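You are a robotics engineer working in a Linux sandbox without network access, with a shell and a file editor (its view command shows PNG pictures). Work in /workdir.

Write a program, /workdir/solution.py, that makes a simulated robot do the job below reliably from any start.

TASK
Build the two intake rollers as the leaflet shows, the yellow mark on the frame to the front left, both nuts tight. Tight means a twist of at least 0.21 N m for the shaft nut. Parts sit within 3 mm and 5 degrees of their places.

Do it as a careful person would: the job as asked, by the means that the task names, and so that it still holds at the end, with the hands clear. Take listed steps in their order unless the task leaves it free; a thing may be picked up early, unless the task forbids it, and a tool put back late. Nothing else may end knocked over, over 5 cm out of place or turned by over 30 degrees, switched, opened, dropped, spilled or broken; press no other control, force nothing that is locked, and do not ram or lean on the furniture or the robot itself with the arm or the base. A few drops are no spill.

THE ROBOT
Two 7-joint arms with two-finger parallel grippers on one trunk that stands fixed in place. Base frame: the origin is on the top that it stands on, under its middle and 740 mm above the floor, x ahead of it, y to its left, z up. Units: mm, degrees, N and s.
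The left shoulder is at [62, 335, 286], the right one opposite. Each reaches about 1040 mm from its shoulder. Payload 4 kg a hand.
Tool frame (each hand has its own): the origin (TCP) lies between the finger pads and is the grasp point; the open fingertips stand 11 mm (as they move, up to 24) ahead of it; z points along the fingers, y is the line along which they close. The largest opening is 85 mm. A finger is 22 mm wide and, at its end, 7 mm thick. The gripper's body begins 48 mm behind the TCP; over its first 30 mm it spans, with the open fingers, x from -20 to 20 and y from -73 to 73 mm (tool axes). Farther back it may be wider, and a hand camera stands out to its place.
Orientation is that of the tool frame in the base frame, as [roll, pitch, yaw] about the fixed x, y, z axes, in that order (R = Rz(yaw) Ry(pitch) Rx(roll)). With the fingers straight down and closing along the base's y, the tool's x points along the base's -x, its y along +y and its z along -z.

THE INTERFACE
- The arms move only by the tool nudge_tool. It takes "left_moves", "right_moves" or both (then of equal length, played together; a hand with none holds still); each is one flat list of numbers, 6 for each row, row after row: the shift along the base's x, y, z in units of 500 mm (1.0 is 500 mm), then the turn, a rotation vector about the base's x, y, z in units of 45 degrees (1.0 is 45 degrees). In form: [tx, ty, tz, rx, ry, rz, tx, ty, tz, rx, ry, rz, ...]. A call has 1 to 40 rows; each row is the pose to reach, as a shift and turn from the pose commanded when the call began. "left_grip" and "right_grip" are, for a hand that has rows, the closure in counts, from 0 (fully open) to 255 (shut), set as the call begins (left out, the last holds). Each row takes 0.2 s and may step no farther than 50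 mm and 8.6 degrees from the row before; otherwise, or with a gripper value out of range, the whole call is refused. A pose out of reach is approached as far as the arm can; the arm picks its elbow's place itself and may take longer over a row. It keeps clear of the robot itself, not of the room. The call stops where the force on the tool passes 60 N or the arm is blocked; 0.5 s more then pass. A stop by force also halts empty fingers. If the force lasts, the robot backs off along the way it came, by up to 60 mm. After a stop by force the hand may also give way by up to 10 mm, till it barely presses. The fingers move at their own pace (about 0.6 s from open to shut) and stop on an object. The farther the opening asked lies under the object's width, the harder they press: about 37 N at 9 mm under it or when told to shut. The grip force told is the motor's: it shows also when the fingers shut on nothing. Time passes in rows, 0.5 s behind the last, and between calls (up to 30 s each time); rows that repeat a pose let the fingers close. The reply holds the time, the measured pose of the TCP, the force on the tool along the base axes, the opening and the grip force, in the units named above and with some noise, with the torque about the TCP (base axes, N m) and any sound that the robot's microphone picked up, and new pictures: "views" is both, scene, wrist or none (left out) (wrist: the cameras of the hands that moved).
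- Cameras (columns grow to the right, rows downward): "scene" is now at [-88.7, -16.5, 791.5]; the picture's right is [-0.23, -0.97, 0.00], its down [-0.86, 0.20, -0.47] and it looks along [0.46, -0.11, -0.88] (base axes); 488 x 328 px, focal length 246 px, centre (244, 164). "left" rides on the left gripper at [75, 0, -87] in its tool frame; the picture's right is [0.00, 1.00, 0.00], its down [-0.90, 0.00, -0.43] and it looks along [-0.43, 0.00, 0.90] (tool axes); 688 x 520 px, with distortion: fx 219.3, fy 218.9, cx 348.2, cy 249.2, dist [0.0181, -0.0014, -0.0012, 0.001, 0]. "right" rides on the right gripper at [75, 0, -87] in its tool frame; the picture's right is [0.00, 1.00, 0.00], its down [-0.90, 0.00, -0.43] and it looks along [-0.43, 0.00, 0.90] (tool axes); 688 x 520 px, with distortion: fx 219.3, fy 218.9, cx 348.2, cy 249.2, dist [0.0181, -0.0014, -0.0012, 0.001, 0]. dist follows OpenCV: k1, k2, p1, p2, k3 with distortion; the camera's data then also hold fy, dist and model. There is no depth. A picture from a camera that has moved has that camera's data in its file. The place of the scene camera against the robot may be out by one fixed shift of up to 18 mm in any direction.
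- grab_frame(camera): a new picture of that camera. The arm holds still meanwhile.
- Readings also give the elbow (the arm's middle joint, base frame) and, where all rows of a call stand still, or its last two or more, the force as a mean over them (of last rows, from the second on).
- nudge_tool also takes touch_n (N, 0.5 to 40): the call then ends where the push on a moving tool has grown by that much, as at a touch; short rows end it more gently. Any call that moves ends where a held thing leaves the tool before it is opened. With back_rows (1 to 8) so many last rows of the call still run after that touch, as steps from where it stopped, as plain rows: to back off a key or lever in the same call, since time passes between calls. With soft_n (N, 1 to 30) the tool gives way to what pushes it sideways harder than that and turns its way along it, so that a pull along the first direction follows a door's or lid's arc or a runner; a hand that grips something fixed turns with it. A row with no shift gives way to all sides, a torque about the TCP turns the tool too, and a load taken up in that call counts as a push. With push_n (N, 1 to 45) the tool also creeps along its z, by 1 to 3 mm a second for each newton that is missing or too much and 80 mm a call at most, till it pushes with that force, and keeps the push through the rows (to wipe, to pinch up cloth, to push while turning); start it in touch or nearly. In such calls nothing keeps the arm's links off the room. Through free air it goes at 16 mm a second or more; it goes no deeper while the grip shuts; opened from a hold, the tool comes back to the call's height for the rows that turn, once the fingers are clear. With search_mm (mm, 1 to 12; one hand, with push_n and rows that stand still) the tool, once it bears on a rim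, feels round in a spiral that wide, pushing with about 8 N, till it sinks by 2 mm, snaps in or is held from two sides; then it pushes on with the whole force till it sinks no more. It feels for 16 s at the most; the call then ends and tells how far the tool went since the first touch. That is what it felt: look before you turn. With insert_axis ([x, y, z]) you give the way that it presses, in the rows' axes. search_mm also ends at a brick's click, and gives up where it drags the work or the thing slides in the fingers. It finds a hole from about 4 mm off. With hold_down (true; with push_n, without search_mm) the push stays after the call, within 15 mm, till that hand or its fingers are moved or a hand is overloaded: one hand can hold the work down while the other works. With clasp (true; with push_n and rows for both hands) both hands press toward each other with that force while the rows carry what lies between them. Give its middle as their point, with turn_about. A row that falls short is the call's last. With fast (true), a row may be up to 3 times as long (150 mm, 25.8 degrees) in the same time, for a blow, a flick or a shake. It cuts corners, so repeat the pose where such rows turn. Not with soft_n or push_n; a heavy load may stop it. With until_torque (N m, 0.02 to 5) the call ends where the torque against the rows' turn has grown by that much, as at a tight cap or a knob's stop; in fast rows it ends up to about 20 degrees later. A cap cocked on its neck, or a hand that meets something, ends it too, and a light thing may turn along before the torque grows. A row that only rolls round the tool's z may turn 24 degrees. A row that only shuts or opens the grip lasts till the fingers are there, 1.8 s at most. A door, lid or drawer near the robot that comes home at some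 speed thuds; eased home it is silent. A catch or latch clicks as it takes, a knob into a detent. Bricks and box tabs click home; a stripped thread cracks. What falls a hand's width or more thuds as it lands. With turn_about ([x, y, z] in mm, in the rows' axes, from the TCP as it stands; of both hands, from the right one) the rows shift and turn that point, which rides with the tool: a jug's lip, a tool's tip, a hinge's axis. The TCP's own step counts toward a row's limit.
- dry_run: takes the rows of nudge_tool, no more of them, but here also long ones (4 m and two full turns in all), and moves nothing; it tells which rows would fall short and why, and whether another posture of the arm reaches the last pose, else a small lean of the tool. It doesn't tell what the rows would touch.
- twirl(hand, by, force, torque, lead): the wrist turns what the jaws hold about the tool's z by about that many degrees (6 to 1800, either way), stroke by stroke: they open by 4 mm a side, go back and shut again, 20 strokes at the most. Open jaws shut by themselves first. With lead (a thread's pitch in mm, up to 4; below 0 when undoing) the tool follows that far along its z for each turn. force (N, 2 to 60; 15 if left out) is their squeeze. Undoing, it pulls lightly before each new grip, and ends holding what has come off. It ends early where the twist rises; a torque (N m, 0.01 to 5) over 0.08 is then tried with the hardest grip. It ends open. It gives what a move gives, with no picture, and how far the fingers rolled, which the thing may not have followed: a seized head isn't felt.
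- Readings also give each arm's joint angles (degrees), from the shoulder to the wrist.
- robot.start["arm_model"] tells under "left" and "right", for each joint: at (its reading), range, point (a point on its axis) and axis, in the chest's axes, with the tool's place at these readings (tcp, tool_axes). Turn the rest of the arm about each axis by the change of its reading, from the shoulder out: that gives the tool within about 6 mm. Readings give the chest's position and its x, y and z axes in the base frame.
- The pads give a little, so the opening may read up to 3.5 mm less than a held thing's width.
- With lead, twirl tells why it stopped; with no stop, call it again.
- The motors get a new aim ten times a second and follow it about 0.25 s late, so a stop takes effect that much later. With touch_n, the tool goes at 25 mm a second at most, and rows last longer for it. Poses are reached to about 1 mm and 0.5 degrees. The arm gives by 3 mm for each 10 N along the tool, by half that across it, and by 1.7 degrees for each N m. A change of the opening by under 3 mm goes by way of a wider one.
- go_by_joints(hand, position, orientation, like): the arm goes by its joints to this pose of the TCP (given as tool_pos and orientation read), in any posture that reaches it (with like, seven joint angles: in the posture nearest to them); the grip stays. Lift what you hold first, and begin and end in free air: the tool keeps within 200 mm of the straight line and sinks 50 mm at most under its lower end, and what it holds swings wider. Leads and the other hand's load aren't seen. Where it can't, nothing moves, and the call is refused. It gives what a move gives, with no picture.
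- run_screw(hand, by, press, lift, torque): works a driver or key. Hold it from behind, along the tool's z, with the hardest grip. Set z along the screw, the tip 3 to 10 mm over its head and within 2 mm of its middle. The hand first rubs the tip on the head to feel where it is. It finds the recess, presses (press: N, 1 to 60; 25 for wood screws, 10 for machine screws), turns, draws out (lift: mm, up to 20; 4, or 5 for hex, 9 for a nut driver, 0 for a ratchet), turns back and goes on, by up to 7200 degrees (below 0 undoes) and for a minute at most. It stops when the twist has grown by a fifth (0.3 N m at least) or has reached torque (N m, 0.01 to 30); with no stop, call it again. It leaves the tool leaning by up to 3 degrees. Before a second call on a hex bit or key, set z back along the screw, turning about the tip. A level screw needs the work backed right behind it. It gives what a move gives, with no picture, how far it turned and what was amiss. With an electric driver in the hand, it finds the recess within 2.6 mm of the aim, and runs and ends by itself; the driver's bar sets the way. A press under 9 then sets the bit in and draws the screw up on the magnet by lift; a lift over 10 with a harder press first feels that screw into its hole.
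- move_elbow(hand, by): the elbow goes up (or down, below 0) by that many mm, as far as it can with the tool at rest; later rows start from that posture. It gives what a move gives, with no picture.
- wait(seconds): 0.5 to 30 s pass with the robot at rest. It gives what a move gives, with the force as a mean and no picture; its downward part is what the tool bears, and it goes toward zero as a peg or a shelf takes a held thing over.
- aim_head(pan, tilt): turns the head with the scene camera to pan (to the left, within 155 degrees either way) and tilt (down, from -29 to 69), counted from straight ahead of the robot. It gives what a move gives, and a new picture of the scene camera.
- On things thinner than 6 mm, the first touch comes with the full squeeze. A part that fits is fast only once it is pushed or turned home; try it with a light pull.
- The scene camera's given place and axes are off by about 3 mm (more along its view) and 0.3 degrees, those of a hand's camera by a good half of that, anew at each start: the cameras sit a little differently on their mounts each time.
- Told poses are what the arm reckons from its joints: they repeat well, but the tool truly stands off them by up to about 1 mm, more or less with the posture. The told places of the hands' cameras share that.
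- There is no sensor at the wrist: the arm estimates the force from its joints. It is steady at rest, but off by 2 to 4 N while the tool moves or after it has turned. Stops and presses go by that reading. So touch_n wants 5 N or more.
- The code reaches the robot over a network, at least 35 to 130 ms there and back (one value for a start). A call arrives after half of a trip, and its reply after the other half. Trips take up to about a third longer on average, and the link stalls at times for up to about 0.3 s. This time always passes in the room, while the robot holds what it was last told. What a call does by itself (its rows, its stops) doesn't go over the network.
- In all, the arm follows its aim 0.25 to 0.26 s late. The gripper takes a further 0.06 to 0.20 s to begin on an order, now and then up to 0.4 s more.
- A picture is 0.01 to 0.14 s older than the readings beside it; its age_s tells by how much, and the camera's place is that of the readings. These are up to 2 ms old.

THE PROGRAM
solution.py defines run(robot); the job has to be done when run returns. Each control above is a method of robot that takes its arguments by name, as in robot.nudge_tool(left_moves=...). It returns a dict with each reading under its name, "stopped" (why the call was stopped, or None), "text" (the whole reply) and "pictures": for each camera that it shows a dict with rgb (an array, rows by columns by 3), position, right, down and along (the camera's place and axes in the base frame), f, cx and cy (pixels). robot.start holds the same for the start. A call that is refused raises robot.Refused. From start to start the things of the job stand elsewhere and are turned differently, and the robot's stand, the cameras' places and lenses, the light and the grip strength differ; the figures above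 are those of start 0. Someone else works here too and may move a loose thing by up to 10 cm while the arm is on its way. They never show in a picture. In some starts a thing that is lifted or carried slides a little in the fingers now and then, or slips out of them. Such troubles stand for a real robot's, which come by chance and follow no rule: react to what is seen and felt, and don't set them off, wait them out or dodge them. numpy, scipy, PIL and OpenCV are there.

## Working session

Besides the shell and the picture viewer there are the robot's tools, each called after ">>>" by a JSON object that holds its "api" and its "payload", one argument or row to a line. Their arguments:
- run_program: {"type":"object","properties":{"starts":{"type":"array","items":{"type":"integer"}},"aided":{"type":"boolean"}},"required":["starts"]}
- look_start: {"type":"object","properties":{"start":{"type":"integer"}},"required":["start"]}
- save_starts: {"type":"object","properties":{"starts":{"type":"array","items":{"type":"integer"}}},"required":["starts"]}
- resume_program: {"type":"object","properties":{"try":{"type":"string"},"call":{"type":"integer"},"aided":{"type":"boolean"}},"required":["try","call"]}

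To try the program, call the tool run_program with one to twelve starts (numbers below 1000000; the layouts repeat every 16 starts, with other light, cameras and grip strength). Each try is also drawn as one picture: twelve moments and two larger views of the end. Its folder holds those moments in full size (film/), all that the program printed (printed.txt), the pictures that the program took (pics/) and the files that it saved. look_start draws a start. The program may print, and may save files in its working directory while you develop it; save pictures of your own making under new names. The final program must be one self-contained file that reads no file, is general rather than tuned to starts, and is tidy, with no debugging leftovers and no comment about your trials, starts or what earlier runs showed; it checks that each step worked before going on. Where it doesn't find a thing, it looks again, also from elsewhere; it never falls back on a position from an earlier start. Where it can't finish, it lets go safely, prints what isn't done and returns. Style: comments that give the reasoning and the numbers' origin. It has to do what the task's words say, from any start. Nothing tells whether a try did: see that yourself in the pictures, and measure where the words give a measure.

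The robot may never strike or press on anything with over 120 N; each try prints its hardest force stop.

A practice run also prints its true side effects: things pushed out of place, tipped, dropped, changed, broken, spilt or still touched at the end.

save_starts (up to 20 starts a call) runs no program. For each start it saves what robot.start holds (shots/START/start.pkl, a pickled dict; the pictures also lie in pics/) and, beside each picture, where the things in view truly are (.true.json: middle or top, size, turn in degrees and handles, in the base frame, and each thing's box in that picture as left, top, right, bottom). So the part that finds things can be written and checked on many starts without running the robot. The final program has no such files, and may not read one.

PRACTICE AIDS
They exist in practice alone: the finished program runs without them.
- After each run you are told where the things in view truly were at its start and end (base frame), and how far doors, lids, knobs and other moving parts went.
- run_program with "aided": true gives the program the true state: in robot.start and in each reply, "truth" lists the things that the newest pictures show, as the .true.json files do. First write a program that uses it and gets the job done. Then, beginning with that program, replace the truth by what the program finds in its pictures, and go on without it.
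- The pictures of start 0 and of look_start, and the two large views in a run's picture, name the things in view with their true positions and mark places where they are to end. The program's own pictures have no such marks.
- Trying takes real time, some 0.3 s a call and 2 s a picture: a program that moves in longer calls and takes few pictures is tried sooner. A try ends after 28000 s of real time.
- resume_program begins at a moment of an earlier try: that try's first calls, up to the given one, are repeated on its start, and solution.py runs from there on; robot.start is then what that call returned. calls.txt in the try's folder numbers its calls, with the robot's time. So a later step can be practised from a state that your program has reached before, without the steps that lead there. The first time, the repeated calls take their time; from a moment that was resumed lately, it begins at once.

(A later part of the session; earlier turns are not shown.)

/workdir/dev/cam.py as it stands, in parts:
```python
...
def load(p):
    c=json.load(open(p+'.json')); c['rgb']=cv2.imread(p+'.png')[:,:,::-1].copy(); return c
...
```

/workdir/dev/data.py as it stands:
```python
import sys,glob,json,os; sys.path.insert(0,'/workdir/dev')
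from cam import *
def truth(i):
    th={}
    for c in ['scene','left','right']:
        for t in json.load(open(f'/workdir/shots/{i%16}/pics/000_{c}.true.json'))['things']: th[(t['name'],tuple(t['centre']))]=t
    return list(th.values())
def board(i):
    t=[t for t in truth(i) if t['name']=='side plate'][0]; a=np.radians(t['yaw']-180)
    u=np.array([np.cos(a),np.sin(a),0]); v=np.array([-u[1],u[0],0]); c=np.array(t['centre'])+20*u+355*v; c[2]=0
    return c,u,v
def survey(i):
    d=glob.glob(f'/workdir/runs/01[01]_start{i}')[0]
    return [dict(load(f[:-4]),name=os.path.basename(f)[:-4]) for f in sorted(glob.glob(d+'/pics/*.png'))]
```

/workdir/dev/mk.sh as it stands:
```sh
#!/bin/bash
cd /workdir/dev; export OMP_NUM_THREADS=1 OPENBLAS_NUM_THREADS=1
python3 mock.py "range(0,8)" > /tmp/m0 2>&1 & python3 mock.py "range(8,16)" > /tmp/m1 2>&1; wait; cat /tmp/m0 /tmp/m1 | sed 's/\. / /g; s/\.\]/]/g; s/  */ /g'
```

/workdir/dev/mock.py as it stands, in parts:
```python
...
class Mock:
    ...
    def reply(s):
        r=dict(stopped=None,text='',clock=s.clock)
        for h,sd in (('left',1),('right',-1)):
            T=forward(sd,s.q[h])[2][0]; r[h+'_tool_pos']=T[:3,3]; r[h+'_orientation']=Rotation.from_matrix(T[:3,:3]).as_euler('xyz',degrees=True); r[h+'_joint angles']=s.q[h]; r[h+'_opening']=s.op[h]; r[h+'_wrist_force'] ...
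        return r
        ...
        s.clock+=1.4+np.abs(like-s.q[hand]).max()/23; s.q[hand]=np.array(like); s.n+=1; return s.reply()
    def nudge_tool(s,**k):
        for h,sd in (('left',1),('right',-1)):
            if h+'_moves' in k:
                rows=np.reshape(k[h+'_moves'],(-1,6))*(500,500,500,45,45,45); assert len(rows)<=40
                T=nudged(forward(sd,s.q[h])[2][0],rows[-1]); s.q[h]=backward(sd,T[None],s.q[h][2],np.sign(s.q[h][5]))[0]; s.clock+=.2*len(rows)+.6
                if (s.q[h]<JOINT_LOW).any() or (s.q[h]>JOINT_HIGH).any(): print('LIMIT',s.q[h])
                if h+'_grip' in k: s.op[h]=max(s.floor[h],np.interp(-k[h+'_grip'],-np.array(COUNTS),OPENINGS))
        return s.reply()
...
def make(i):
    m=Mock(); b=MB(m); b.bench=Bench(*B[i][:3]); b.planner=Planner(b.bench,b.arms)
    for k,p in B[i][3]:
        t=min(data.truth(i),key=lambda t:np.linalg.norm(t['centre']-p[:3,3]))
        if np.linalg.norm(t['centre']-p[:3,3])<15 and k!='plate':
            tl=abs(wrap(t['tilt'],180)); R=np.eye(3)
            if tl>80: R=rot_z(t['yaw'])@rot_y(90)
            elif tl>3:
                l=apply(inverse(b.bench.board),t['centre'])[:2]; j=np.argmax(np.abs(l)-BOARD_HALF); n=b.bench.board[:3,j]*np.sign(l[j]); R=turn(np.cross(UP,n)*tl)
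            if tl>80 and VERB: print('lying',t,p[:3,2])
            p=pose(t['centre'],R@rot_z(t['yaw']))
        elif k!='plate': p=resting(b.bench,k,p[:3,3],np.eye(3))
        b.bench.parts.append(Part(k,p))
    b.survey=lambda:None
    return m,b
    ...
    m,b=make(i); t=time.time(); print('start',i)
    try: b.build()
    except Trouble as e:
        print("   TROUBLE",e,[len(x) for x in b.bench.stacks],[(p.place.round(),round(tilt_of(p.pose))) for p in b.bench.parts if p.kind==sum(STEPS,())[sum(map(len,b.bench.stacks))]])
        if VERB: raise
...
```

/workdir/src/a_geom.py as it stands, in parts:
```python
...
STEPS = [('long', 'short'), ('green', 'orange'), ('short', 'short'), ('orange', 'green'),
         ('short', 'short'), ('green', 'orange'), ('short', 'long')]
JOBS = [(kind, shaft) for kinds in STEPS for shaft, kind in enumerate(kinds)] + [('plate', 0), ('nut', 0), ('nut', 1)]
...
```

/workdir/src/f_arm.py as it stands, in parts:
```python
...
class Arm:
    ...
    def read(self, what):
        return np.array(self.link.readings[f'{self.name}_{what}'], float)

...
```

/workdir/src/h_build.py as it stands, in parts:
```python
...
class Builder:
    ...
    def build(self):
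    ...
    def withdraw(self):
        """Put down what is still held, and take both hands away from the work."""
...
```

```bash
cd /workdir; cat src/f_*.py; cat dev/tail.py; cat dev/log.sh; cat dev/lib.py | head -30
```

```text
# ---------------------------------------------------------------------------------------------------------------------
# The arms
# ---------------------------------------------------------------------------------------------------------------------

# From the robot's arm model, without its sideways offsets of about 12 mm: good to a few degrees in each joint.
SHOULDER, UPPER_ARM, FOREARM, HAND = np.array([60.0, 330.0, 285.9]), 420.8, 314.3, 309.5
JOINT_LOW = np.array([-175, -126, -175, 12, -175, -117, -175.0])        # the elbow is kept from stretching out
JOINT_HIGH = np.array([175, 126, 175, 145, 175, 117, 175.0])
JOINT_SPEED = 23.0                          # degrees a second of go_by_joints
BASE_RADIUS, POLE, POLE_RADIUS = 47.0, (-55.0, 0.0), 45.0
CAMERA = np.array([75.0, 0.0, -87.0])       # in tool axes
TRAVEL_Z = 228.0                            # TCP height at which fingers and load pass 25 mm over the shafts
PAD_HALF, WIDE_OPEN = 11.0, 85.0
OPENINGS, COUNTS = (0, 11.2, 21.5, 41.2, 52.3, 65.2, 72.5, 85), (255, 220, 190, 130, 100, 60, 40, 0)


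def lean(azimuth, angle):
    """Tool axes for fingers that point down, tipped by angle toward the azimuth, with the camera on that side."""
    return rot_z(azimuth) @ rot_y(-angle) @ np.diag([1.0, -1.0, -1.0])


def finger_tip(opening):
    """How far the fingertips stand ahead of the TCP: they swing on links of 57.15 mm, from 11 (open) to 24 (shut)."""
    return 24.8 - 57.15 + np.sqrt(57.15 ** 2 - (opening / 2 - 5.4) ** 2)


def hand_balls(opening):
    """The hand as balls in tool axes: x, y, z, radius, and how many mm of room count as one for that ball."""
    y, z = opening / 2, finger_tip(opening)
    finger = [(x, y + out, z, 0, 1) for x in (-PAD_HALF, PAD_HALF) for out in (0, 7.5)]
    finger += [(x, y + 3.8, z - back, 3.8, 1) for x in (-7.2, 0, 7.2) for back in (3.8, 10, 17, 26)]
    finger += [(x, y + out, z - back, r, 1) for x in (-4, 4) for out, back, r in ((9, 16, 7), (10, 27, 9))]
    finger += [(0, y + 15, z - 38, 14, 2), (0, y + 20, z - 50, 17, 2), (0, max(y + 15, 42), -55, 22, 3),
               (0, 46, -82, 25, 3), (0, 18, -66, 24, 3)]
    body = [(0, 0, -112, 44, 4), (84, 0, -107, 32, 2), (55, 0, -130, 28, 4)]
    body += [(0, 0, back, 48, 5) for back in (-155, -205, -255)] + [(0, 0, -HAND, 62, 5)]
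    return np.vstack([finger, np.multiply(finger, (1, -1, 1, 1, 1)), body])


def forward(side, joints):
    """Elbows, wrists and tool poses for rows of joint angles; side is 1 for the left arm, -1 for the right."""
    q = np.atleast_2d(joints) * (-side, 1, side, 1, side, 1, side)
    upper = Rotation.from_euler('ZY', q[:, :2], degrees=True)
    fore = upper * Rotation.from_euler('ZY', q[:, 2:4], degrees=True)
    hand = fore * Rotation.from_euler('ZYZ', q[:, 4:] + (0, 0, 180), degrees=True)
    elbows = SHOULDER * (1, side, 1) + upper.apply(UP * UPPER_ARM)
    wrists = elbows + fore.apply(UP * FOREARM)
    tools = np.tile(np.eye(4), (len(q), 1, 1))
    tools[:, :3, :3], tools[:, :3, 3] = hand.as_matrix(), wrists + hand.apply(UP * HAND)
    return elbows, wrists, tools


def backward(side, tools, swivel, flip):
    """Joint angles for tool poses, with the third joint at swivel and the sixth of the sign flip. A pose out of reach
    comes out with the elbow straight, which is past JOINT_LOW."""
    reach = tools[:, :3, 3] - HAND * tools[:, :3, 2] - SHOULDER * (1, side, 1)
    bend = np.arccos(np.clip(((reach ** 2).sum(1) - UPPER_ARM ** 2 - FOREARM ** 2) / (2 * UPPER_ARM * FOREARM), -1, 1))
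    wrist = np.c_[FOREARM * np.sin(bend), 0 * bend, UPPER_ARM + FOREARM * np.cos(bend)] @ rot_z(side * swivel).T
    out = (reach[:, :2] ** 2).sum(1) - wrist[:, 1] ** 2
    level = np.sqrt(np.maximum(out, 0))
    q = np.degrees(np.c_[np.arctan2(reach[:, 1], reach[:, 0]) - np.arctan2(wrist[:, 1], level),
                         np.arctan2(level, reach[:, 2]) - np.arctan2(wrist[:, 0], wrist[:, 2]),
                         np.full(len(bend), np.radians(side * swivel)), bend * (out > 0)])
    fore = Rotation.from_euler('ZY', q[:, :2], degrees=True) * Rotation.from_euler('ZY', q[:, 2:], degrees=True)
    m = fore.inv().as_matrix() @ tools[:, :3, :3]
    hand = np.c_[np.arctan2(flip * m[:, 1, 2], flip * m[:, 0, 2]), flip * np.arccos(np.clip(m[:, 2, 2], -1, 1)),
                 np.arctan2(-flip * m[:, 2, 1], flip * m[:, 2, 0])]
    return wrap(np.c_[q, np.degrees(hand)]) * (-side, 1, side, 1, side, 1, side)


def placed(balls, tools):
    """Balls given in tool axes at each of some tool poses: poses x balls x 5."""
    out = np.tile(balls, (len(tools), 1, 1))
    out[..., :3] = balls[:, :3] @ tools[:, :3, :3].transpose(0, 2, 1) + tools[:, None, :3, 3]
    return out


def link_balls(start, end, radius):
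    points = start[:, None] + (end - start)[:, None] * np.linspace(0, 1, 8)[:, None]
    return np.concatenate([points, np.broadcast_to((radius, 5), points.shape[:2] + (2,))], -1)


def arm_balls(side, joints, hand):
    """Upper arm (8 balls), forearm (8) and hand for rows of joint angles."""
    elbows, wrists, tools = forward(side, joints)
    return np.concatenate([link_balls(0 * elbows + SHOULDER * (1, side, 1), elbows, 62), link_balls(elbows, wrists, 60),
                           placed(hand, tools)], 1)


def between(start, end, count):
    """Poses on the straight way from one to another, without the first."""
    spin = turn_vector(end[:3, :3] @ start[:3, :3].T)
    step = np.r_[end[:3, 3] - start[:3, 3], spin]
    return np.array([nudged(start, step * (i + 1) / count) for i in range(count)])


class Blocked(Trouble):
    """The arm could not make a move."""


class Link:
    """The robot and its newest readings."""

    def __init__(self, robot):
        self.robot, self.readings = robot, dict(robot.start)

    def call(self, control, **arguments):
        try:
            reply = getattr(self.robot, control)(**arguments)
        except self.robot.Refused as refusal:
            raise Blocked(f'{control} was refused: {refusal}') from None
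        self.readings.update(reply)
        return reply


def as_rows(steps):
    """Steps of shift (mm) and turn (degrees) in the units of nudge_tool."""
    return [float(value) for value in (np.atleast_2d(steps) / (500, 500, 500, 45, 45, 45)).ravel()]


class Arm:
    """One arm. Moves are reckoned from the measured pose, so the lag that friction leaves is made up as it goes."""

    def __init__(self, link, name):
        self.link, self.name, self.side = link, name, 1 if name == 'left' else -1
        self.offset, self.gain = np.zeros(3), np.ones(3)        # of its camera
        self.load = None                                        # the held part, its pose in tool axes
        self.lost = None                                        # the load that has just slipped out

    def read(self, what):
        return np.array(self.link.readings[f'{self.name}_{what}'], float)

    @property
    def tool(self):
        return pose(self.read('tool_pos'), Rotation.from_euler('xyz', self.read('orientation'), degrees=True).as_matrix())

    @property
    def joints(self):
        return self.read('joint angles')

    @property
    def opening(self):
        return float(self.read('opening'))

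    def balls(self, opening=None):
        """The hand with its load."""
        balls = hand_balls(self.opening if opening is None else opening)
        if self.load is None:
            return balls
        rims = SHAPES[self.load.kind].corners(self.load.pose)[::2]
        return np.vstack([balls, np.c_[rims, np.zeros(len(rims)), np.ones(len(rims))]])

    def checked(self, reply):
        if self.load is not None and self.opening < self.load.width - 4:
            self.load, self.lost = None, self.load
            raise Trouble('the part slipped out of the fingers')
        if 'out of reach' in reply['text']:
            raise Blocked('the arm fell short of a pose')
        return reply

    def play(self, steps, opening=None, **options):
        """Run rows. A stop that no option asked for is trouble."""
        expected = bool(options.keys() & {'touch_n', 'push_n', 'until_torque'})
        if opening is not None:
            options[f'{self.name}_grip'] = int(round(np.interp(opening, OPENINGS, COUNTS)))
        reply = self.checked(self.link.call('nudge_tool', **{f'{self.name}_moves': as_rows(steps)}, **options))
        if reply['stopped'] and not expected:
            raise Blocked(f'the arm was stopped: {reply["stopped"]}')
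        return reply

    def steps_to(self, target, pace=40.0, count=1):
        step = np.r_[target[:3, 3] - self.tool[:3, 3], turn_vector(target[:3, :3] @ self.tool[:3, :3].T)]
        count = int(np.ceil(max(count, min(38, np.linalg.norm(step[:3]) / pace), np.linalg.norm(step[3:]) / 7)))
        return step * np.arange(1, count + 1)[:, None] / count

    def move(self, target, pace=40.0, **options):
        """Go straight to a pose at pace mm a row; the last row is repeated so that the hand comes to rest."""
        steps = self.steps_to(target, pace)
        return self.play(np.vstack([steps, steps[-1]]), **options)

    def shift(self, by, pace=40.0, **options):
        return self.move(shifted(self.tool, by), pace, **options)

    def grip(self, opening):
        self.play(np.zeros((2, 6)), opening)

    def rise(self):
        """Straight up to the travel height. All that may hang over the hand is the robot itself, so if that is in the
        way, there is room ahead."""
        if self.tool[2, 3] < TRAVEL_Z - 5:
            try:
                self.shift(UP * (TRAVEL_Z - self.tool[2, 3]), pace=20)
            except Blocked:
                self.shift(np.array([60, 0, 0]), pace=20)
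                self.shift(UP * (TRAVEL_Z - self.tool[2, 3]), pace=20)

    def swing(self, joints):
        """Go to a posture by the joints."""
        tool = forward(self.side, joints)[2][0]
        angles = Rotation.from_matrix(tool[:3, :3]).as_euler('xyz', degrees=True)
        reply = self.checked(self.link.call('go_by_joints', hand=self.name, position=tool[:3, 3].tolist(),
                                            orientation=angles.tolist(), like=joints.tolist()))
        if reply['stopped']:
            raise Blocked(f'the arm was stopped: {reply["stopped"]}')

    def follow(self, way):
        for stop in way:
            if stop.shape == (4, 4):
                self.move(stop)
            else:
                self.swing(stop)

    def picture(self):
        return self.link.call('grab_frame', camera=self.name)['pictures'][self.name]




# ---- development wrapper ----
import pickle, time, traceback, base64, zlib
np.set_printoptions(precision=1, suppress=True, linewidth=250)
_N = [CALL0]
def _fmt(a):
    if isinstance(a, (float, np.floating)): return '%.2f' % a
    if isinstance(a, np.ndarray): return '[' + ' '.join('%.1f' % x for x in a.ravel()) + ']'
    if isinstance(a, (list, tuple)): return '(' + ' '.join(_fmt(x) for x in a) + ')'
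    return str(a)
def log(*a):
    with open('log.txt', 'a') as f: f.write(' '.join(_fmt(x) for x in a) + '\n')
_call = Link.call
def _logged(self, control, **k):
    _N[0] += 1
    try:
        r = _call(self, control, **k)
    except Trouble as e:
        log('#%d' % _N[0], 'REFUSED', control, e); _N[0] -= REFUSED_UNCOUNTED
        with open('replies.pkl', 'ab') as f: pickle.dump((control, k, str(e)), f)
        raise
    h = k.get('hand') or k.get('camera') or ('left' if 'left_moves' in k else 'right')
    with open('replies.pkl', 'ab') as f: pickle.dump((control, k, {a: b for a, b in r.items() if a != 'pictures'}), f)
    extra = [l for l in r['text'].split('\n') if l and not l.startswith(('left_', 'right_', 'chest', 'head', 'clock', 'left joints', 'right joints'))]
    if control == 'grab_frame' or h == 'scene': log('#%d' % _N[0], 'pic', h)
    else:
        rows = np.reshape(k.get(h + '_moves', np.zeros(6)), (-1, 6)) * (500, 500, 500, 45, 45, 45)
        log('#%d' % _N[0], 't%.0f' % r['clock'], control[:5], h, *((len(rows), rows[-1]) if control == 'nudge_tool' else ()), {a: b for a, b in k.items() if a not in ('hand', 'position', 'orientation', 'like') and 'moves' not in a} or '', '->', np.array(r[h + '_tool_pos']), 'F', np.array(r[h + '_wrist_force']), 'op', r[h + '_opening'], *((np.array(r[h + '_joint angles']) - k['like'],) if 'like' in k else ()), *extra)
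    if 'truth' in r and r['truth']:
        with open('truth.pkl', 'ab') as f: pickle.dump((_N[0], r['truth']), f)
    return r
Link.call = _logged
def _part(p): return None if p is None else dict(vars(p))
def _unpart(d):
    if d is None: return None
    p = Part(d['kind'], d['pose']); vars(p).update(d); return p
def checkpoint(self):
    b = self.bench
    state = dict(bench={k: v for k, v in vars(b).items() if k != 'parts'}, parts=[_part(p) for p in b.parts], arms=[(a.offset, a.gain, _part(a.load)) for a in self.arms])
    with open('states.pkl', 'ab') as f: pickle.dump((_N[0], state), f)
    log('== checkpoint', _N[0], [len(s) for s in b.stacks], 'clock', self.link.readings['clock'], 'real %.0f' % (time.time() - _T0[0]))
    if sum(len(s) for s in b.stacks) >= LIMIT: raise SystemError('limit')
_T0 = [0]
def _restore(self, shift=None):
    s = pickle.loads(zlib.decompress(base64.b64decode(STATE)))
    self.bench = Bench(None, None, None); vars(self.bench).update(s['bench']); self.bench.parts = [_unpart(p) for p in s['parts']]
    self.planner = Planner(self.bench, self.arms)
    for a, (o, g, l) in zip(self.arms, s['arms']): a.offset, a.gain, a.load = o, g, _unpart(l)
if STATE: Builder.survey = _restore
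_run = run
def run(robot):
    _T0[0] = time.time()
    with open('replies.pkl', 'ab') as f: pickle.dump(('start', {}, {a: b for a, b in robot.start.items() if a != 'pictures'}), f)
    try:
        (experiment if 'experiment' in globals() else _run)(robot)
    except Exception as e:
        log(traceback.format_exc()); print('EXC', repr(e)[:200])
    log('== end', _N[0], 'real %.0f' % (time.time() - _T0[0]))
#!/bin/bash
sed -e 's/ (left hand)//; s/ (right hand)//; s/: the force on the tool changed by as much.*tool got/ TOUCH/; s/, /,/g; s/  */ /g; s/-0\.0\b/0/g; s/\.0\b//g; s/nudge //; s/ left / L /; s/ right / R /; s/'"'"'//g' /workdir/runs/$1/log.txt
import sys,glob,os,json,time,pickle
sys.path.insert(0,'/workdir/dev')
for f in sorted(glob.glob('/workdir/src/*.py')): exec(compile(open(f).read(),f,'exec'))
import data, cam
def log(*a): pass
def checkpoint(b): pass
np.set_printoptions(precision=2,suppress=True,linewidth=200)
def sviews(i):
    out=[]
    for p in data.survey(i):
        if p['name'][:3]=='001': continue
        v=View(p,opening=None if 'scene' in p['name'] else 85); v.name=p['name']; out.append(v)
    return out
def crop(v,centre,half,sc,outl=(),raw=False):
    c=np.round(centre).astype(int)
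    M=np.array([[sc,0,sc*(half-c[0])],[0,sc,sc*(half-c[1])]],float)
    im=cv2.warpAffine(np.clip(v.rgb*(1 if raw else v.gain),0,255).astype(np.uint8),M,(int(2*half*sc),)*2,flags=cv2.INTER_CUBIC)
    for px,col in outl:
        for p in px: cv2.circle(im,tuple(np.round((p*sc+M[:,2])*4).astype(int)),3,col,-1,cv2.LINE_AA,2)
    return im
def sheet(ims,cols,path='/workdir/dev/a.png'):
    ims=list(ims); ims+=[ims[0]*0]*(-len(ims)%cols)
    cv2.imwrite(path,np.vstack([np.hstack(ims[k:k+cols]) for k in range(0,len(ims),cols)])[:,:,::-1])
def label(im,t,y=11):
    cv2.putText(im,t,(2,y),0,0.38,(0,0,0),2); cv2.putText(im,t,(2,y),0,0.38,(255,255,0),1); return im
```

```bash
cd /workdir; cat src/g_*.py
```

```text
# ---------------------------------------------------------------------------------------------------------------------
# Choosing a hand, a posture and a way there
# ---------------------------------------------------------------------------------------------------------------------

HOVER = 60.0            # over a grasp: the fingers clear all loose parts, and the camera sees 0.8 mm a pixel


class Visit:
    """Something to do at a pose (work), reached straight from above by way of hover and top.

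    cost weighs it against others, in seconds of travel. The fingers go from opening to shut there. part is the one to
    be taken; yaw is that of a held part against the frame.
    """

    def __init__(self, work, opening, shut, cost=0.0, part=None, hover=HOVER, top=TRAVEL_Z, yaw=0.0):
        self.work, self.opening, self.shut, self.cost, self.part, self.yaw = work, opening, shut, cost, part, yaw
        self.hover = shifted(work, UP * hover)
        self.top = shifted(work, UP * max(hover, top - work[2, 3]))
        self.column = np.array([self.top, (self.top + self.hover) / 2, self.hover, shifted(work, UP * hover / 2),
                                shifted(work, UP * hover / 7), work])


class Plan:
    """A visit with the arm that makes it, its joints down the column, and where the other arm is parked meanwhile.
    The way there holds tool poses to go to straight, and postures to go to by the joints."""

    def __init__(self, arm, visit, joints, way, parked):
        self.arm, self.visit, self.joints, self.way, self.parked = arm, visit, joints, way, parked


def wrist_bent(joints):
    return np.r_[joints[:5], np.copysign(max(abs(joints[5]), 30), joints[5]), joints[6]]


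class Planner:
    """Keeps the arms clear of the table's things and of each other. One arm works while the other is parked."""

    def __init__(self, bench, arms):
        self.bench, self.arms = bench, arms
        self.last = None        # the plan last followed
        self.shunned = []       # (arm, posture) of visits that went wrong

    def other(self, arm):
        return self.arms[arm is self.arms[0]]

    def room(self, balls, but=None):
        """Least room of some balls (the last but one axis) to the ground, and to everything that stands on it."""
        flat = balls.reshape(-1, 5)
        points = flat[:, :3]
        ground = np.minimum(points[:, 2], box_distance(apply(inverse(self.bench.board), points), BOARD_HALF, BOARD_TOP))
        things = [self.bench.leaflet_distance(points), post_distance(points, POLE_RADIUS, 900, POLE)]
        # The robot keeps its hands 11 mm from its arms' bases.
        things += [post_distance(points, BASE_RADIUS + 11, SHOULDER[2], SHOULDER[:2] * (1, side)) for side in (1, -1)]
        things = np.min(things, 0)
        low = points[:, 2] - flat[:, 3] < TIP_Z + 30
        things[low] = np.minimum(things[low], self.bench.fixture_distance(points[low]))
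        low = points[:, 2] - flat[:, 3] < 80
        for part in self.bench.parts:
            if part is not but:
                things[low] = np.minimum(things[low], part.distance(points[low]))
        return [((room - flat[:, 3]) / flat[:, 4]).reshape(balls.shape[:-1]).min(-1) for room in (ground, things)]

    def hand_costs(self, visits):
        """What the nearness of things adds to each visit. Poses are known to about 1 mm."""
        costs = np.zeros(len(visits))
        for key in {(visit.opening, visit.shut, visit.part) for visit in visits}:
            group = [i for i, visit in enumerate(visits) if (visit.opening, visit.shut, visit.part) == key]
            columns = np.array([visits[i].column for i in group])
            balls = [placed(hand_balls(key[0]), columns.reshape(-1, 4, 4)).reshape(len(group), -1, 5)]
            balls += [placed(hand_balls(opening), columns[:, -1]) for opening in (key[1], (key[0] + key[1]) / 2)]
            ground, things = self.room(np.concatenate(balls, 1), key[2])
            costs[group] = 60 * np.maximum(1.8 - ground, 0) + 20 * ramp(things, 6, 1) + 60 * np.maximum(1 - things, 0)
        return costs

    def is_free(self, arm, postures, hand, other_posture, need):
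        """Whether the whole arm has that much room in each posture, the other arm and itself included."""
        balls = arm_balls(arm.side, postures, hand)
        if min(room.min() for room in self.room(balls[:, 3:])) < need:
            return False
        others = arm_balls(-arm.side, other_posture, self.other(arm).balls())
        for mine, theirs, gap in ((balls, others[:, others[0, :, 3] > 12], 12), (balls[:, 16:], balls[:, :8], 6)):
            apart = np.linalg.norm(mine[:, :, None, :3] - theirs[:, None, :, :3], axis=-1)
            if (apart - mine[:, :, None, 3] - theirs[:, None, :, 3]).min() < gap:
                return False
        return True

    def route(self, arm, start, goal, other_posture):
        """Postures that lead from start to goal, straight or over the top; None if all ways are barred."""
        def raised(joints, by):
            return np.clip(joints - np.array([0, by, 0, 0, 0, 0, 0]), JOINT_LOW + 5, JOINT_HIGH - 5)

        def straightened(joints):
            return np.r_[joints[0], min(joints[1], 15), joints[2], min(joints[3], 85), joints[4], joints[5] / 2, joints[6]]

        ways = [[]] + [[raised((start + goal) / 2, by)] for by in (12, 25)] + [[straightened((start + goal) / 2)]]
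        ways += [[raised(start, by), raised(goal, by)] for by in (15, 30)] + [[straightened(start), straightened(goal)]]
        for way in ways:
            stops = [start] + [wrist_bent(joints) for joints in way] + [goal]
            lines = [np.linspace(a, b, int(np.abs(b - a).max() / 3) + 4) for a, b in zip(stops, stops[1:])]
            path = np.vstack(lines)
            # The ends were checked as visits. In between, the simple arm model is off by some 10 mm.
            away = np.minimum(np.abs(path - start).max(1), np.abs(path - goal).max(1))
            padded = arm.balls() + (0, 0, 0, 14, 0)
            if all(not rows.any() or self.is_free(arm, path[rows], hand, other_posture, 1)
                   for rows, hand in ((away > 15, padded), ((away > 4) & (away <= 15), arm.balls()))):
                return [leg for line in lines for leg in self.legs(arm, line)]
        return None

    def legs(self, arm, line):
        """Split a line of postures till go_by_joints takes each piece as it is: it leaves a way on which the tool
        strays 200 mm from the straight line or sinks 50 mm under its ends. No piece ends with the wrist straight,
        where a pose no longer tells the posture."""
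        places = forward(arm.side, line)[2][:, :3, 3]
        stray = np.linalg.norm(places - np.linspace(places[0], places[-1], len(line)), axis=1).max()
        cuts = [i for i in range(1, len(line) - 1) if abs(line[i, 5]) > 20]
        if not cuts or (stray < 160 and places[:, 2].min() > min(places[0, 2], places[-1, 2]) - 30):
            return [line[-1]]
        cut = min(cuts, key=lambda i: abs(i - len(line) / 2))
        return self.legs(arm, line[:cut + 1]) + self.legs(arm, line[cut:])

    @staticmethod
    def rests(arm):
        """Folded high over its own side of the table or swung back, the nearer first. The wrist stays much as it is."""
        wrist = np.clip(arm.joints[4:], (-160, -55, -160), (160, 55, 160))
        swings = sorted((-50, -130), key=lambda angle: abs(angle - arm.joints[0]))
        return [wrist_bent(np.r_[angle, 15, 0, 85, wrist]) for angle in swings]

    def postures(self, arm, visits):
        """For each way to bend the arm: the joint angles down each visit's column, and what they cost. With a load,
        go_by_joints won't take the wrist through straight."""
        columns = np.array([visit.column for visit in visits])
        for swivel, flip in product((0, -35, 35, -70, 70), [np.sign(arm.joints[5])] if arm.load else (1, -1)):
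            joints = backward(arm.side, columns.reshape(-1, 4, 4), swivel, flip).reshape(len(visits), -1, 7)
            margin = np.minimum(joints - JOINT_LOW, JOINT_HIGH - joints).min((1, 2))
            bent = np.abs(joints[..., 5]).min(1)        # a straight wrist is singular
            sweep = np.ptp(joints, axis=1).max(1)
            costs = 15 * ramp(margin, 25, 7) + 12 * ramp(bent, 35, 14) + sweep / 20 + abs(swivel) / 12
            for which, posture in self.shunned:
                costs += 25 * (which is arm) * ramp(np.abs(joints[:, -1] - posture).max(1), 50, 15)
            yield joints, np.where((margin > 7) & (bent > 14) & (sweep < 80), costs, np.inf)

    def is_near(self, arm, targets, opening=None, parked=None, need=1.0):
        """Whether the tool can go straight from pose to pose with the arm bent the way it is."""
        now = arm.joints
        tools = np.vstack([between(a, b, 4 + int(np.linalg.norm((b - a)[:3, 3]) / 10))
                           for a, b in zip([arm.tool] + targets, targets)])
        path = backward(arm.side, tools, now[2], np.sign(now[5]))
        return (np.abs(path - now).max() < 70 and (np.minimum(path - JOINT_LOW, JOINT_HIGH - path) > 5).all()
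                and np.abs(path[:, 5]).min() > 10
                and self.is_free(arm, path, arm.balls(opening), self.other(arm).joints if parked is None else parked, need))

    def risen(self, arm):
        """The way straight up toward the travel height as far as there is room, and the posture at its end."""
        for share in (1.0, 0.6, 0.3):
            top = shifted(arm.tool, UP * share * (TRAVEL_Z - arm.tool[2, 3]))
            if top[2, 3] > arm.tool[2, 3] + 5 and self.is_near(arm, [top], need=-2):
                here, there = backward(arm.side, np.array([arm.tool, top]), arm.joints[2], np.sign(arm.joints[5]))
                return [top], arm.joints + wrap(there - here)
        return [], arm.joints

    def choose(self, arms, visits, onward=None):
        """The cheapest plan for one of the visits. onward gives, for each arm, the ends of the carry to the shaft."""
        costs = self.hand_costs(visits) + [visit.cost for visit in visits]
        visits, costs = [visit for visit, cost in zip(visits, costs) if cost < 250], costs[costs < 250]
        options = []
        for arm in arms if visits else []:
            if onward:
                ends, extra, azimuths = onward[arm]
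                extra = extra + np.array([self.mismatch(visit, azimuths) for visit in visits])
            for joints, strain in self.postures(arm, visits):
                far = np.abs(joints[:, 2] - arm.joints).max(1)
                total = costs + strain + far / JOINT_SPEED + 8 * ramp(far, 20, 35)
                if onward:      # a long carry counts double: a part that slips on the way may be lost
                    carry = np.abs(joints[:, :1] - ends).max(2) * 2 / JOINT_SPEED + extra
                    total += carry.min(1, initial=np.inf, where=joints[:, :1, 5] * ends[:, 5] > 0)
                options += [(total[i], arm, visits[i], joints[i]) for i in np.flatnonzero(np.isfinite(total))]
        risen = {arm: self.risen(arm) for arm in arms}
        for _, arm, visit, joints in sorted(options, key=lambda option: option[0])[:400]:
            for parked in self.rests(self.other(arm)):
                if self.is_free(arm, joints, hand_balls(visit.opening)[-7:], parked, 0):
                    way = self.way_to(arm, visit, joints, parked, *risen[arm])
                    if way is not None:
                        return Plan(arm, visit, joints, way, parked)
        raise Trouble('no hand finds a clear way to it')

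    def mismatch(self, visit, azimuths):
        """Cost of arriving at the shaft at each azimuth after a grip: a wheel's hexagon fits only every 60 degrees."""
        turned = yaw_of(visit.part.pose) + azimuths - yaw_of(visit.work) - yaw_of(self.bench.frame)
        return 30.0 * (visit.part.kind in WHEELS) * (np.abs(wrap(turned - 30, 60)) > 6.5)

    def way_to(self, arm, visit, joints, parked, rise, start):
        """Nothing if the hand is over the visit already; else up and across, straight if the posture changes little."""
        if np.linalg.norm((visit.hover - arm.tool)[:3, 3]) < 40 and np.abs(joints[2] - arm.joints).max() < 45:
            if self.is_near(arm, [visit.hover], visit.opening, parked):
                return []
        change = np.abs(joints[0] - start)
        if change.max() < 45 and change[2] < 20 and self.is_near(arm, rise + [visit.top], None, parked, 3):
            return rise + [visit.top]
        legs = self.route(arm, start, joints[0], parked)
        return legs and rise + legs

    def ends(self, arm, visits):
        """(postures, costs, azimuths) of the ways in which an arm could make one of the visits."""
        costs, azimuths = self.hand_costs(visits), [yaw_of(visit.work) for visit in visits]
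        ways = [(joints[:, 0], strain + costs, azimuths) for joints, strain in self.postures(arm, visits)]
        joints, costs, azimuths = (np.concatenate(column) for column in zip(*ways))
        return joints[costs < 100], costs[costs < 100], azimuths[costs < 100]

    def park(self, arm, posture):
        if np.abs(arm.joints - posture)[[1, 3]].max() < 8 and np.linalg.norm(
                arm.tool[:3, 3] - forward(arm.side, posture)[2][0, :3, 3]) < 70:
            return
        rise, start = self.risen(arm)
        legs = self.route(arm, start, posture, self.other(arm).joints)
        if legs is None:
            raise Trouble(f'the {arm.name} arm finds no way to its rest')
        arm.follow(rise + legs)

    def travel(self, plan):
        self.last = plan
        self.park(self.other(plan.arm), plan.parked)
        log('travel', plan.arm.name, plan.visit.work[:3, 3], 'cost', plan.visit.cost, self.hand_costs([plan.visit]), [w.ndim for w in plan.way], plan.joints[0].round(), plan.joints[-1].round())  # DEV
        plan.arm.follow(plan.way)


# ---------------------------------------------------------------------------------------------------------------------
# Grips
# ---------------------------------------------------------------------------------------------------------------------

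BORE_LEAN = 38.0        # the lean at which the camera stands plumb over the lowest corner of the finger pads
AZIMUTHS = np.arange(0, 360, 12.0)


def face_up(where):
    return where if where[2, 2] >= 0 else where @ pose(rotation=rot_y(180))


def width_of(kind):
    return 2 * RADIUS.get(kind, PLATE_HALF[0])


def tool_at(point, azimuth, angle, opening):
    """The tool whose fingertips have their lowest corner (their middle, if plumb) at a point."""
    axes = lean(azimuth, angle)
    return pose(point - axes @ (-PAD_HALF * np.sign(angle), 0, finger_tip(opening)), axes)


def grips(part):
    """All the visits by which a part could be taken. Those that don't leave it ready for its shaft cost more."""
    kind, base = part.kind, face_up(part.pose)
    bottom, width = -HEIGHT[kind] / 2, width_of(kind)
    doubt = 40 * ramp(part.score, 0.7, 0.4)
    visits = []

    def add(tool, cost, across=width):
        visits.append(Visit(tool, across + 14, across, cost + doubt, part))
        visits.append(Visit(tool, across + 8, across, cost + doubt + 14, part, top=0))      # for tight corners

    if kind == 'plate':
        for azimuth, (lift, cost) in product((90, -90), ((-4, 0), (2, 8))):
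            add(base @ tool_at((0, 0, bottom + lift), azimuth, 0, width), cost)
    elif tilt_of(base) < 70:
        # lift is from the part's lower face to the fingers; higher grips clear pegs and the board's edge but hold less.
        lifts = {'short': ((2.5, 0), (5, 15)), 'long': ((8, 0), (14.5, 8)), 'nut': ((3.5, 0), (6, 15))}
        for azimuth, (lift, cost) in product(AZIMUTHS - yaw_of(base), lifts.get(kind, ((3, 0), (10.5, 15)))):
            point = UP * (bottom + lift)
            for angle, extra in ((0, 0),) if kind == 'nut' else ((BORE_LEAN, 0), (15, 60), (0, 60)):
                add(base @ tool_at(point, azimuth, angle, width), cost + extra)
    if kind != 'plate' and tilt_of(base) > 30:
        # Taken with the camera low and then leant the other way, a part on its side comes up onto its face. Where there
        # is no room for that, any grip will do to bring it out into the open, even one by its faces.
        heading = np.degrees(np.arctan2(base[1, 2], base[0, 2]))
        for quarter, angle in product((0, 180, 90, 270) if tilt_of(base) > 70 else (0, 180), (-22, -10, 0, 20, 40)):
            across, ahead = HEIGHT[kind] if quarter % 180 else width, rot_z(heading + quarter)[:, 0]
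            for aside, under in product((0, -5, 5), (8.5, 5.5)):
                tool = tool_at(part.place - under * UP + ahead * (aside - 7 * np.sign(angle)), heading + quarter, angle, across)
                tilt = min(release_tilts(inverse(tool) @ part.pose).values())
                add(tool, (55 + tilt / 2 if tilt < falls_upright(kind) else 110) + abs(aside) + 2 * (8.5 - under), across)
    return visits


def release_tilts(held):
    """For each lean at which the hand can work at the board, how far a held part's bore is then from plumb."""
    return {angle: tilt_of(face_up(pose(rotation=lean(0, angle)) @ held)) for angle in range(-10, 63, 6)}


def falls_upright(kind):
    """A ring let go at a tilt falls onto its face while its middle is over that; 20 degrees are kept in hand."""
    return np.degrees(np.arctan2(width_of(kind), HEIGHT[kind])) - 20
```

```bash
cd /workdir; python3 - <<'E'
import sys; sys.path.insert(0,'dev')
s=open('dev/mock.py').read()
s=s.replace("b.survey=lambda:None","b.survey=lambda shift:None")
s=s.replace("    def nudge_tool(s,**k):","""    def twirl(s,hand,**k):
        r=s.reply(); r['fingers rolled']=10; r['stopped']='x'; r['text']='rose to the torque'; s.clock+=100; return r
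    def nudge_tool(s,**k):""")
s=s.replace("p.kind==sum(STEPS,())[sum(map(len,b.bench.stacks))]","p.kind==JOBS[b.bench.built][0]")
s=s.replace("try: b.build()","try: b.build(); b.withdraw()")
open('dev/mock.py','w').write(s)
E
time bash dev/mk.sh; grep -n "def locate_tip" -A28 src/*.py | cut -d- -f3- | head -50
```

```text
start 0
 take short [437 145 12] 45 right cost 61.499999999999964 0 [ 42 57 -0 70 -24 56 108]
 take long [ 500 -262 11] 90 right cost 77.99999999999999 0 [16 52 -0 84 12 64 22]
Traceback (most recent call last):
 File "/workdir/dev/mock.py", line 57, in <module>
 try: b.build(); b.withdraw()
 ~~~~~~~^^
 File "/workdir/src/h_build.py", line 475, in build
 self.add(kind, shaft)
 ~~~~~~~~^^^^^^^^^^^^^
 File "/workdir/src/h_build.py", line 454, in add
 fit(arm, shaft)
 ~~~^^^^^^^^^^^^
 File "/workdir/src/h_build.py", line 388, in fit_nut
 if self.tighten(arm):
 ~~~~~~~~~~~~^^^^^
 File "/workdir/src/h_build.py", line 400, in tighten
 log('twirl', arm.joints, arm.read('torque') * 100) # DEV
 ~~~~~~~~^^^^^^^^^^
 File "/workdir/src/f_arm.py", line 131, in read
 return np.array(self.link.readings[f'{self.name}_{what}'], float)
 ~~~~~~~~~~~~~~~~~~^^^^^^^^^^^^^^^^^^^^^^^
KeyError: 'left_torque'
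start 8
 take short [676 -26 6] 0 right cost 15.0 1 [ 39 56 -0 85 -112 -31 71]
Traceback (most recent call last):
 File "/workdir/dev/mock.py", line 57, in <module>
 try: b.build(); b.withdraw()
 ~~~~~~~^^
 File "/workdir/src/h_build.py", line 475, in build
 self.add(kind, shaft)
 ~~~~~~~~^^^^^^^^^^^^^
 File "/workdir/src/h_build.py", line 454, in add
 fit(arm, shaft)
 ~~~^^^^^^^^^^^^
 File "/workdir/src/h_build.py", line 388, in fit_nut
 if self.tighten(arm):
 ~~~~~~~~~~~~^^^^^
 File "/workdir/src/h_build.py", line 400, in tighten
 log('twirl', arm.joints, arm.read('torque') * 100) # DEV
 ~~~~~~~~^^^^^^^^^^
 File "/workdir/src/f_arm.py", line 131, in read
 return np.array(self.link.readings[f'{self.name}_{what}'], float)
 ~~~~~~~~~~~~~~~~~~^^^^^^^^^^^^^^^^^^^^^^^
KeyError: 'left_torque'
src/e_bench.py:390:def locate_tip(view, place):
    """The flat end of a stud near a place, or None. From plumb above it mirrors the ceiling light, so it is a bright
    disc within its dark chamfer."""
    shifts = place + lattice(np.arange(-4.5, 4.6, 0.3), np.arange(-4.5, 4.6, 0.3), [0])
    inside, outside = (view.colours(shifts[:, None] + circle(TIP_RADIUS + gap, 0, 20)[:, :3]).mean(-1) for gap in (-0.7, 0.9))
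    guess = pose(shifts[np.minimum(inside - outside, 60).mean(1).argmax()])
    where, share = fit_outline([view], guess, lambda *_: circle(TIP_RADIUS, 0, 24), SLIDE, (1.5, 1.2), np.full(3, 1 / 3))
    return where[:3, 3] if share > 0.55 else None


real	0m20.933s
user	0m39.177s
sys	0m0.927s
```

```bash
cd /workdir; sed -i "s/r\[h+'_wrist_force'\]=\[0,0,0\]/r[h+'_wrist_force']=r[h+'_torque']=[0,0,0]/" dev/mock.py; sed -i 's/np.arange(-4.5, 4.6, 0.3), np.arange(-4.5, 4.6, 0.3)/np.arange(-5.4, 5.5, 0.3), np.arange(-5.4, 5.5, 0.3)/' src/e_bench.py; time bash dev/mk.sh
```

```text
start 0
 take short [437 145 12] 45 right cost 61.499999999999964 0 [ 42 57 -0 70 -24 56 108]
 take long [ 500 -262 11] 90 right cost 77.99999999999999 0 [16 52 -0 84 12 64 22]
 clock 782 swings 42 cpu 21
start 1
 take long [570 99 24] 0 right cost 8.0 2 [ 23 67 -0 52 -40 71 114]
 take long [331 300 11] 90 right cost 58.000000000000014 5 [ 32 74 -70 77 -104 -53 -15]
 clock 742 swings 33 cpu 20
start 2
 take short [ 560 -322 11] 90 right cost 110.0 0 [-23 56 -0 89 -44 60 141]
 take short [ 503 -101 23] 90 left cost 58.000000000000014 0 [56 56 0 72 28 54 78]
Traceback (most recent call last):
 File "/workdir/dev/mock.py", line 57, in <module>
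 try: b.build(); b.withdraw()
 ~~~~~~~^^
 File "/workdir/src/h_build.py", line 475, in build
 self.add(kind, shaft)
 ~~~~~~~~^^^^^^^^^^^^^
 File "/workdir/src/h_build.py", line 453, in add
 arm = self.fetch(kind, shaft)
 File "/workdir/src/h_build.py", line 230, in fetch
 self.pick(kind, onward)
 ~~~~~~~~~^^^^^^^^^^^^^^
 File "/workdir/src/h_build.py", line 148, in pick
 self.search(kind, 1, None)
 ~~~~~~~~~~~^^^^^^^^^^^^^^^
 File "/workdir/src/h_build.py", line 137, in search
 self.refresh([self.look(plan.arm)], place, 220)
 ~~~~~~~~~~~~^^^^^^^^^^^^^^^^^^^^^^^^^^^^^^^^^^^
 File "/workdir/src/h_build.py", line 90, in refresh
 board, share = fit_outline(views, self.bench.board, unhidden(edge), SLIDE, (3, 2), WOOD_EDGE)
 ~~~~~~~~~~~^^^^^^^^^^^^^^^^^^^^^^^^^^^^^^^^^^^^^^^^^^^^^^^^^^^^^^^^^^^^^^^^^^^
 File "/workdir/src/b_view.py", line 173, in fit_outline
 outline = outline_for(view, where)
 File "/workdir/src/b_view.py", line 200, in <lambda>
 return lambda view, where: outline[view.sees(apply(where, outline[:, :3]))]
 ^^^^^^^^^
AttributeError: 'NoneType' object has no attribute 'sees'
start 8
 take short [676 -26 6] 0 right cost 15.0 1 [ 39 56 -0 85 -112 -31 71]
 clock 682 swings 21 cpu 19
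start 9
 take short [ 455 -300 11] 90 right cost 110.0 0 [ -7 45 -0 102 -18 50 151]
 take short [ 357 -144 23] 90 left cost 57.99999999999992 0 [68 58 0 67 20 69 48]
 take nut [758 240 19] 0 left cost 14.0 0 [ 7 71 0 32 0 76 5]
 clock 752 swings 33 cpu 21
start 10
 take short [589 306 6] 0 left cost 14.0 0 [ 14 72 0 44 -160 -96 30]
 take nut [734 240 19] 0 left cost 14.0 0 [ 8 66 0 44 0 70 -80]
 clock 722 swings 34 cpu 19
start 11
 take short [695 -62 11] 90 left cost 110.0 0 [ 43 66 35 59 128 -49 -133]
 take short [612 138 23] 90 left cost 63.99999999999999 0 [ 15 56 0 67 -9 62 -52]
 clock 742 swings 27 cpu 20
start 12
 take short [ 234 -349 11] 90 left cost 89.0 5 [ 90 67 35 53 148 -59 -12]
 take short [ 540 -214 11] 90 right cost 110.0 0 [ 3 52 -0 83 -18 59 139]
 take short [626 125 23] 90 right cost 58.00000000000007 0 [ 45 60 -0 63 21 42 127]
 take nut [753 230 19] 0 left cost 14.0 0 [ 8 70 0 34 0 75 -140]
 clock 757 swings 32 cpu 22
start 13
 clock 730 swings 42 cpu 21
start 14
 take short [395 313 11] 90 right cost 72.00000000000001 0 [72 70 -0 42 24 65 94]
 clock 740 swings 34 cpu 20
start 15
 clock 687 swings 27 cpu 21
real	2m44.098s
user	3m41.547s
sys	0m2.558s
```

```bash
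cd /workdir/dev; python3 - <<'E'
from lib import *
from collections import Counter
B=pickle.load(open('/workdir/dev/B.pkl','rb'))
for i in range(16): print(i,dict(Counter(k for k,p in B[i][3])))
E
cat ../src/e_bench.py | sed -n 1,150p
```

```text
0 {'green': 3, 'orange': 3, 'plate': 1, 'nut': 2, 'short': 6, 'long': 2}
1 {'green': 3, 'orange': 3, 'plate': 1, 'nut': 2, 'short': 6, 'long': 2}
2 {'green': 3, 'orange': 3, 'nut': 2, 'short': 6, 'long': 2}
3 {'green': 3, 'orange': 3, 'plate': 1, 'nut': 2, 'short': 6, 'long': 2}
4 {'green': 3, 'orange': 3, 'plate': 1, 'nut': 2, 'short': 6, 'long': 2}
5 {'green': 3, 'orange': 3, 'plate': 1, 'nut': 2, 'short': 6, 'long': 2}
6 {'green': 3, 'orange': 3, 'plate': 1, 'nut': 2, 'short': 6, 'long': 2}
7 {'green': 3, 'orange': 3, 'plate': 1, 'nut': 2, 'short': 6, 'long': 2}
8 {'green': 3, 'orange': 3, 'plate': 1, 'nut': 2, 'short': 6, 'long': 2}
9 {'green': 3, 'orange': 3, 'plate': 1, 'nut': 2, 'short': 6, 'long': 2}
10 {'green': 3, 'orange': 3, 'plate': 1, 'nut': 2, 'short': 6, 'long': 2}
11 {'green': 3, 'orange': 3, 'plate': 1, 'nut': 2, 'short': 6, 'long': 2}
12 {'green': 3, 'orange': 3, 'plate': 1, 'nut': 2, 'short': 6, 'long': 2}
13 {'green': 3, 'orange': 3, 'plate': 1, 'nut': 2, 'short': 6, 'long': 2}
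14 {'green': 3, 'orange': 3, 'plate': 1, 'nut': 2, 'short': 6, 'long': 2}
15 {'green': 3, 'orange': 3, 'plate': 1, 'nut': 2, 'short': 6, 'long': 2}
# ---------------------------------------------------------------------------------------------------------------------
# The model of the table, and finding the loose parts on it
# ---------------------------------------------------------------------------------------------------------------------

SIGHTING = 0.55         # least score of a part; in plain view one gets 0.7 to 0.95, a corner or a shadow up to 0.55
COLOURED = 0.15         # what wheels and plate get for their colour, which nothing else on the table has


def box_distance(points, half, top, middle=(0, 0)):
    """Distance to an upright block that stands on the table; below zero inside."""
    beyond = np.c_[np.abs(points[:, :2] - middle) - half, points[:, 2] - top]
    return np.linalg.norm(np.maximum(beyond, 0), axis=1) + np.minimum(beyond.max(1), 0)


def post_distance(points, radius, top, middle=(0, 0), bottom=-100.0):
    out = np.linalg.norm(points[:, :2] - middle, axis=1) - radius
    over = np.maximum(points[:, 2] - top, bottom - points[:, 2])
    return np.hypot(np.maximum(out, 0), np.maximum(over, 0)) + np.minimum(np.maximum(out, over), 0)


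def post_points(radius, bottom, top, middle):
    return np.vstack([circle(radius, z, 12, middle)[:, :3] for z in np.linspace(bottom, top, 4)])


class Part:
    """A loose part: its pose has z along the bore; score tells how sure the sighting is."""

    def __init__(self, kind, where, score=1.0):
        self.kind, self.pose, self.score = kind, where, score
        self.width = None       # the opening that the fingers read while they hold it

    @property
    def place(self):
        return self.pose[:3, 3]

    def distance(self, points):
        local, half = apply(inverse(self.pose), points), HEIGHT[self.kind] / 2
        if self.kind == 'plate':
            return box_distance(np.abs(local), PLATE_HALF, half)
        return post_distance(local, RADIUS[self.kind], half, bottom=-half)


class Bench:
    """All that is known of the table: the fixed things, the loose parts and what is on the shafts."""

    def __init__(self, board, frame, leaflet):
        self.board, self.frame, self.leaflet = board, frame, leaflet
        self.parts = []
        self.stacks = ([], [])

    def stack_top(self, shaft):
        return SEAT_Z + sum(HEIGHT[kind] for kind in self.stacks[shaft])

    def shaft_place(self, shaft, z=0.0):
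        return apply(self.frame, (0, SHAFT_Y[shaft], z))

    def unbuilt(self, kind):
        """How many of a kind are not on the shafts yet. The plate is on both."""
        counts = [stack.count(kind) for stack in self.stacks]
        return KIT[kind] - (max(counts) if kind == 'plate' else sum(counts))

    @property
    def built(self):
        return sum(KIT[kind] - self.unbuilt(kind) for kind in KIT)

    def put(self, kind, shaft):
        for stack in self.stacks if kind == 'plate' else [self.stacks[shaft]]:
            stack.append(kind)

    def loose(self, kind):
        return [part for part in self.parts if part.kind == kind]

    def likeliest(self, parts):
        """Of some sightings, the best: no more of a kind than can still be loose."""
        parts = sorted(parts, key=lambda part: -part.score)
        return [part for kind in KIT for part in [part for part in parts if part.kind == kind][:self.unbuilt(kind)]]

    def support(self, points, beyond=3.0):
        """Height of the surface under points. No flat part has its middle within 3 mm outside an edge."""
        on_board = (np.abs(apply(inverse(self.board), points)[..., :2]) < np.add(BOARD_HALF, beyond)).all(-1)
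        on_frame = (np.abs(apply(inverse(self.frame), points)[..., :2]) < np.add(FRAME_HALF, beyond)).all(-1)
        return np.where(on_frame, FRAME_TOP, on_board * BOARD_TOP)

    def fixture_distance(self, points):
        """Distance to the pegs and rails on the board, and to the frame with all that is on it."""
        local = apply(inverse(self.board), points)
        found = [post_distance(local, PEG_RADIUS, PEG_TOP, peg) for peg in PEGS]
        found += [box_distance(local, RAIL_HALF, RAIL_TOP, rail) for rail in RAILS]
        local = apply(inverse(self.frame), points)
        found.append(box_distance(local, FRAME_HALF, FRAME_TOP))
        for shaft, y in enumerate(SHAFT_Y):
            found += [post_distance(local, radius, top, (0, y)) for radius, top in self.profile(shaft)]
        return np.min(found, 0)

    def leaflet_distance(self, points):
        """Distance to the wedge that holds the leaflet and its stand, less 6 mm for how well its place is known."""
        x, y, z = apply(inverse(self.leaflet), points).T
        front = unit(np.array([SHEET_TOP, SHEET_FOOT - SHEET_HEAD]))
        beyond = np.max([front[0] * (x - SHEET_FOOT - 3) + front[1] * z, -x - STAND_HALF[0], z - SHEET_TOP], 0)
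        aside = np.abs(y) - SHEET_HALF
        return np.hypot(np.maximum(beyond, 0), np.maximum(aside, 0)) + np.minimum(np.maximum(beyond, aside), 0) - 6

    def profile(self, shaft):
        """A shaft with its rings as (radius, top) of posts."""
        tops, z = {7.4: HEX_TOP, 4.0: TIP_Z}, SEAT_Z
        for kind in self.stacks[shaft]:
            z += HEIGHT[kind]
            tops[RADIUS.get(kind, PLATE_HALF[0])] = z
        return list(tops.items())

    def cover(self, view):
        """Mark in a picture what the leaflet and the rollers hide, so that their colours aren't taken for parts."""
        sheet = polygon(SHEET + np.sign(SHEET - SHEET.mean(0)) * (5, 8, 4), step=20)[:, :3]
        view.cover(apply(self.leaflet, np.vstack([sheet, SHEET, rectangle(np.add(STAND_HALF, 8), 3, 6)[:, :3]])))
        for shaft, y in enumerate(SHAFT_Y):
            for radius, top in self.profile(shaft) + [(15.0, SEAT_Z)]:
                view.cover(apply(self.frame, post_points(radius + 3, SEAT_Z, top + 2, (0, y))))


def disc(radius):
    span = np.arange(-int(radius), int(radius) + 1)
    inside = np.hypot(span[:, None], span) <= radius
    return (inside / inside.sum()).astype(np.float32)


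def colour_spots(views, bench, middle, half):
    """For each kind, the places (best first) where the views agree on a patch of its colour and size."""
    cell = 3.0
    xs, ys = (np.arange(m - h - 30, m + h + 30, cell) for m, h in zip(middle, half))
    flat = lattice(xs, ys, [0])[:, :2]
    wanted = ((np.abs(flat - middle) < half) & (np.abs(flat - TABLE) < TABLE_HALF)).all(1).reshape(len(xs), -1)
    points = apply(bench.board, lattice(xs, ys, [0])).reshape(len(xs), len(ys), 3)
    points[..., 2] = cv2.blur(bench.support(points), (5, 5))
    spots = {}
    for kind in KIT:
        # Of a white spacer only the top stands out; the others show their colour all over.
        level = points + UP * (22 if kind == 'long' else 10)
        radius = RADIUS.get(kind, 45.0) / cell
        total, weights = np.zeros(points.shape[:2]), 0.02
        for view in views:
            seen, rgb = view.sees(level), view.colours(level)
            if not seen.any():
                continue
            like = (likeness(kind, rgb, ground_colour(kind, rgb, seen)) * seen).astype(np.float32)
            if kind == 'long':
                behind = view.position + (level - view.position) * (BOARD_TOP - view.position[2]) / (level - view.position)[..., 2:]
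                like *= (np.abs(apply(inverse(bench.board), behind)[..., :2] - LABEL) > np.add(LABEL_HALF, 2)).any(-1)
            weight = ramp(cv2.blur(seen.astype(np.float32), (7, 7)), 0.5, 1.0)
            weight = weight * (400 / np.linalg.norm(level - view.position, axis=-1)) ** 4
            total += weight * (cv2.filter2D(like, -1, disc(radius)) - cv2.filter2D(like, -1, disc(2 * radius))) / 0.75
```

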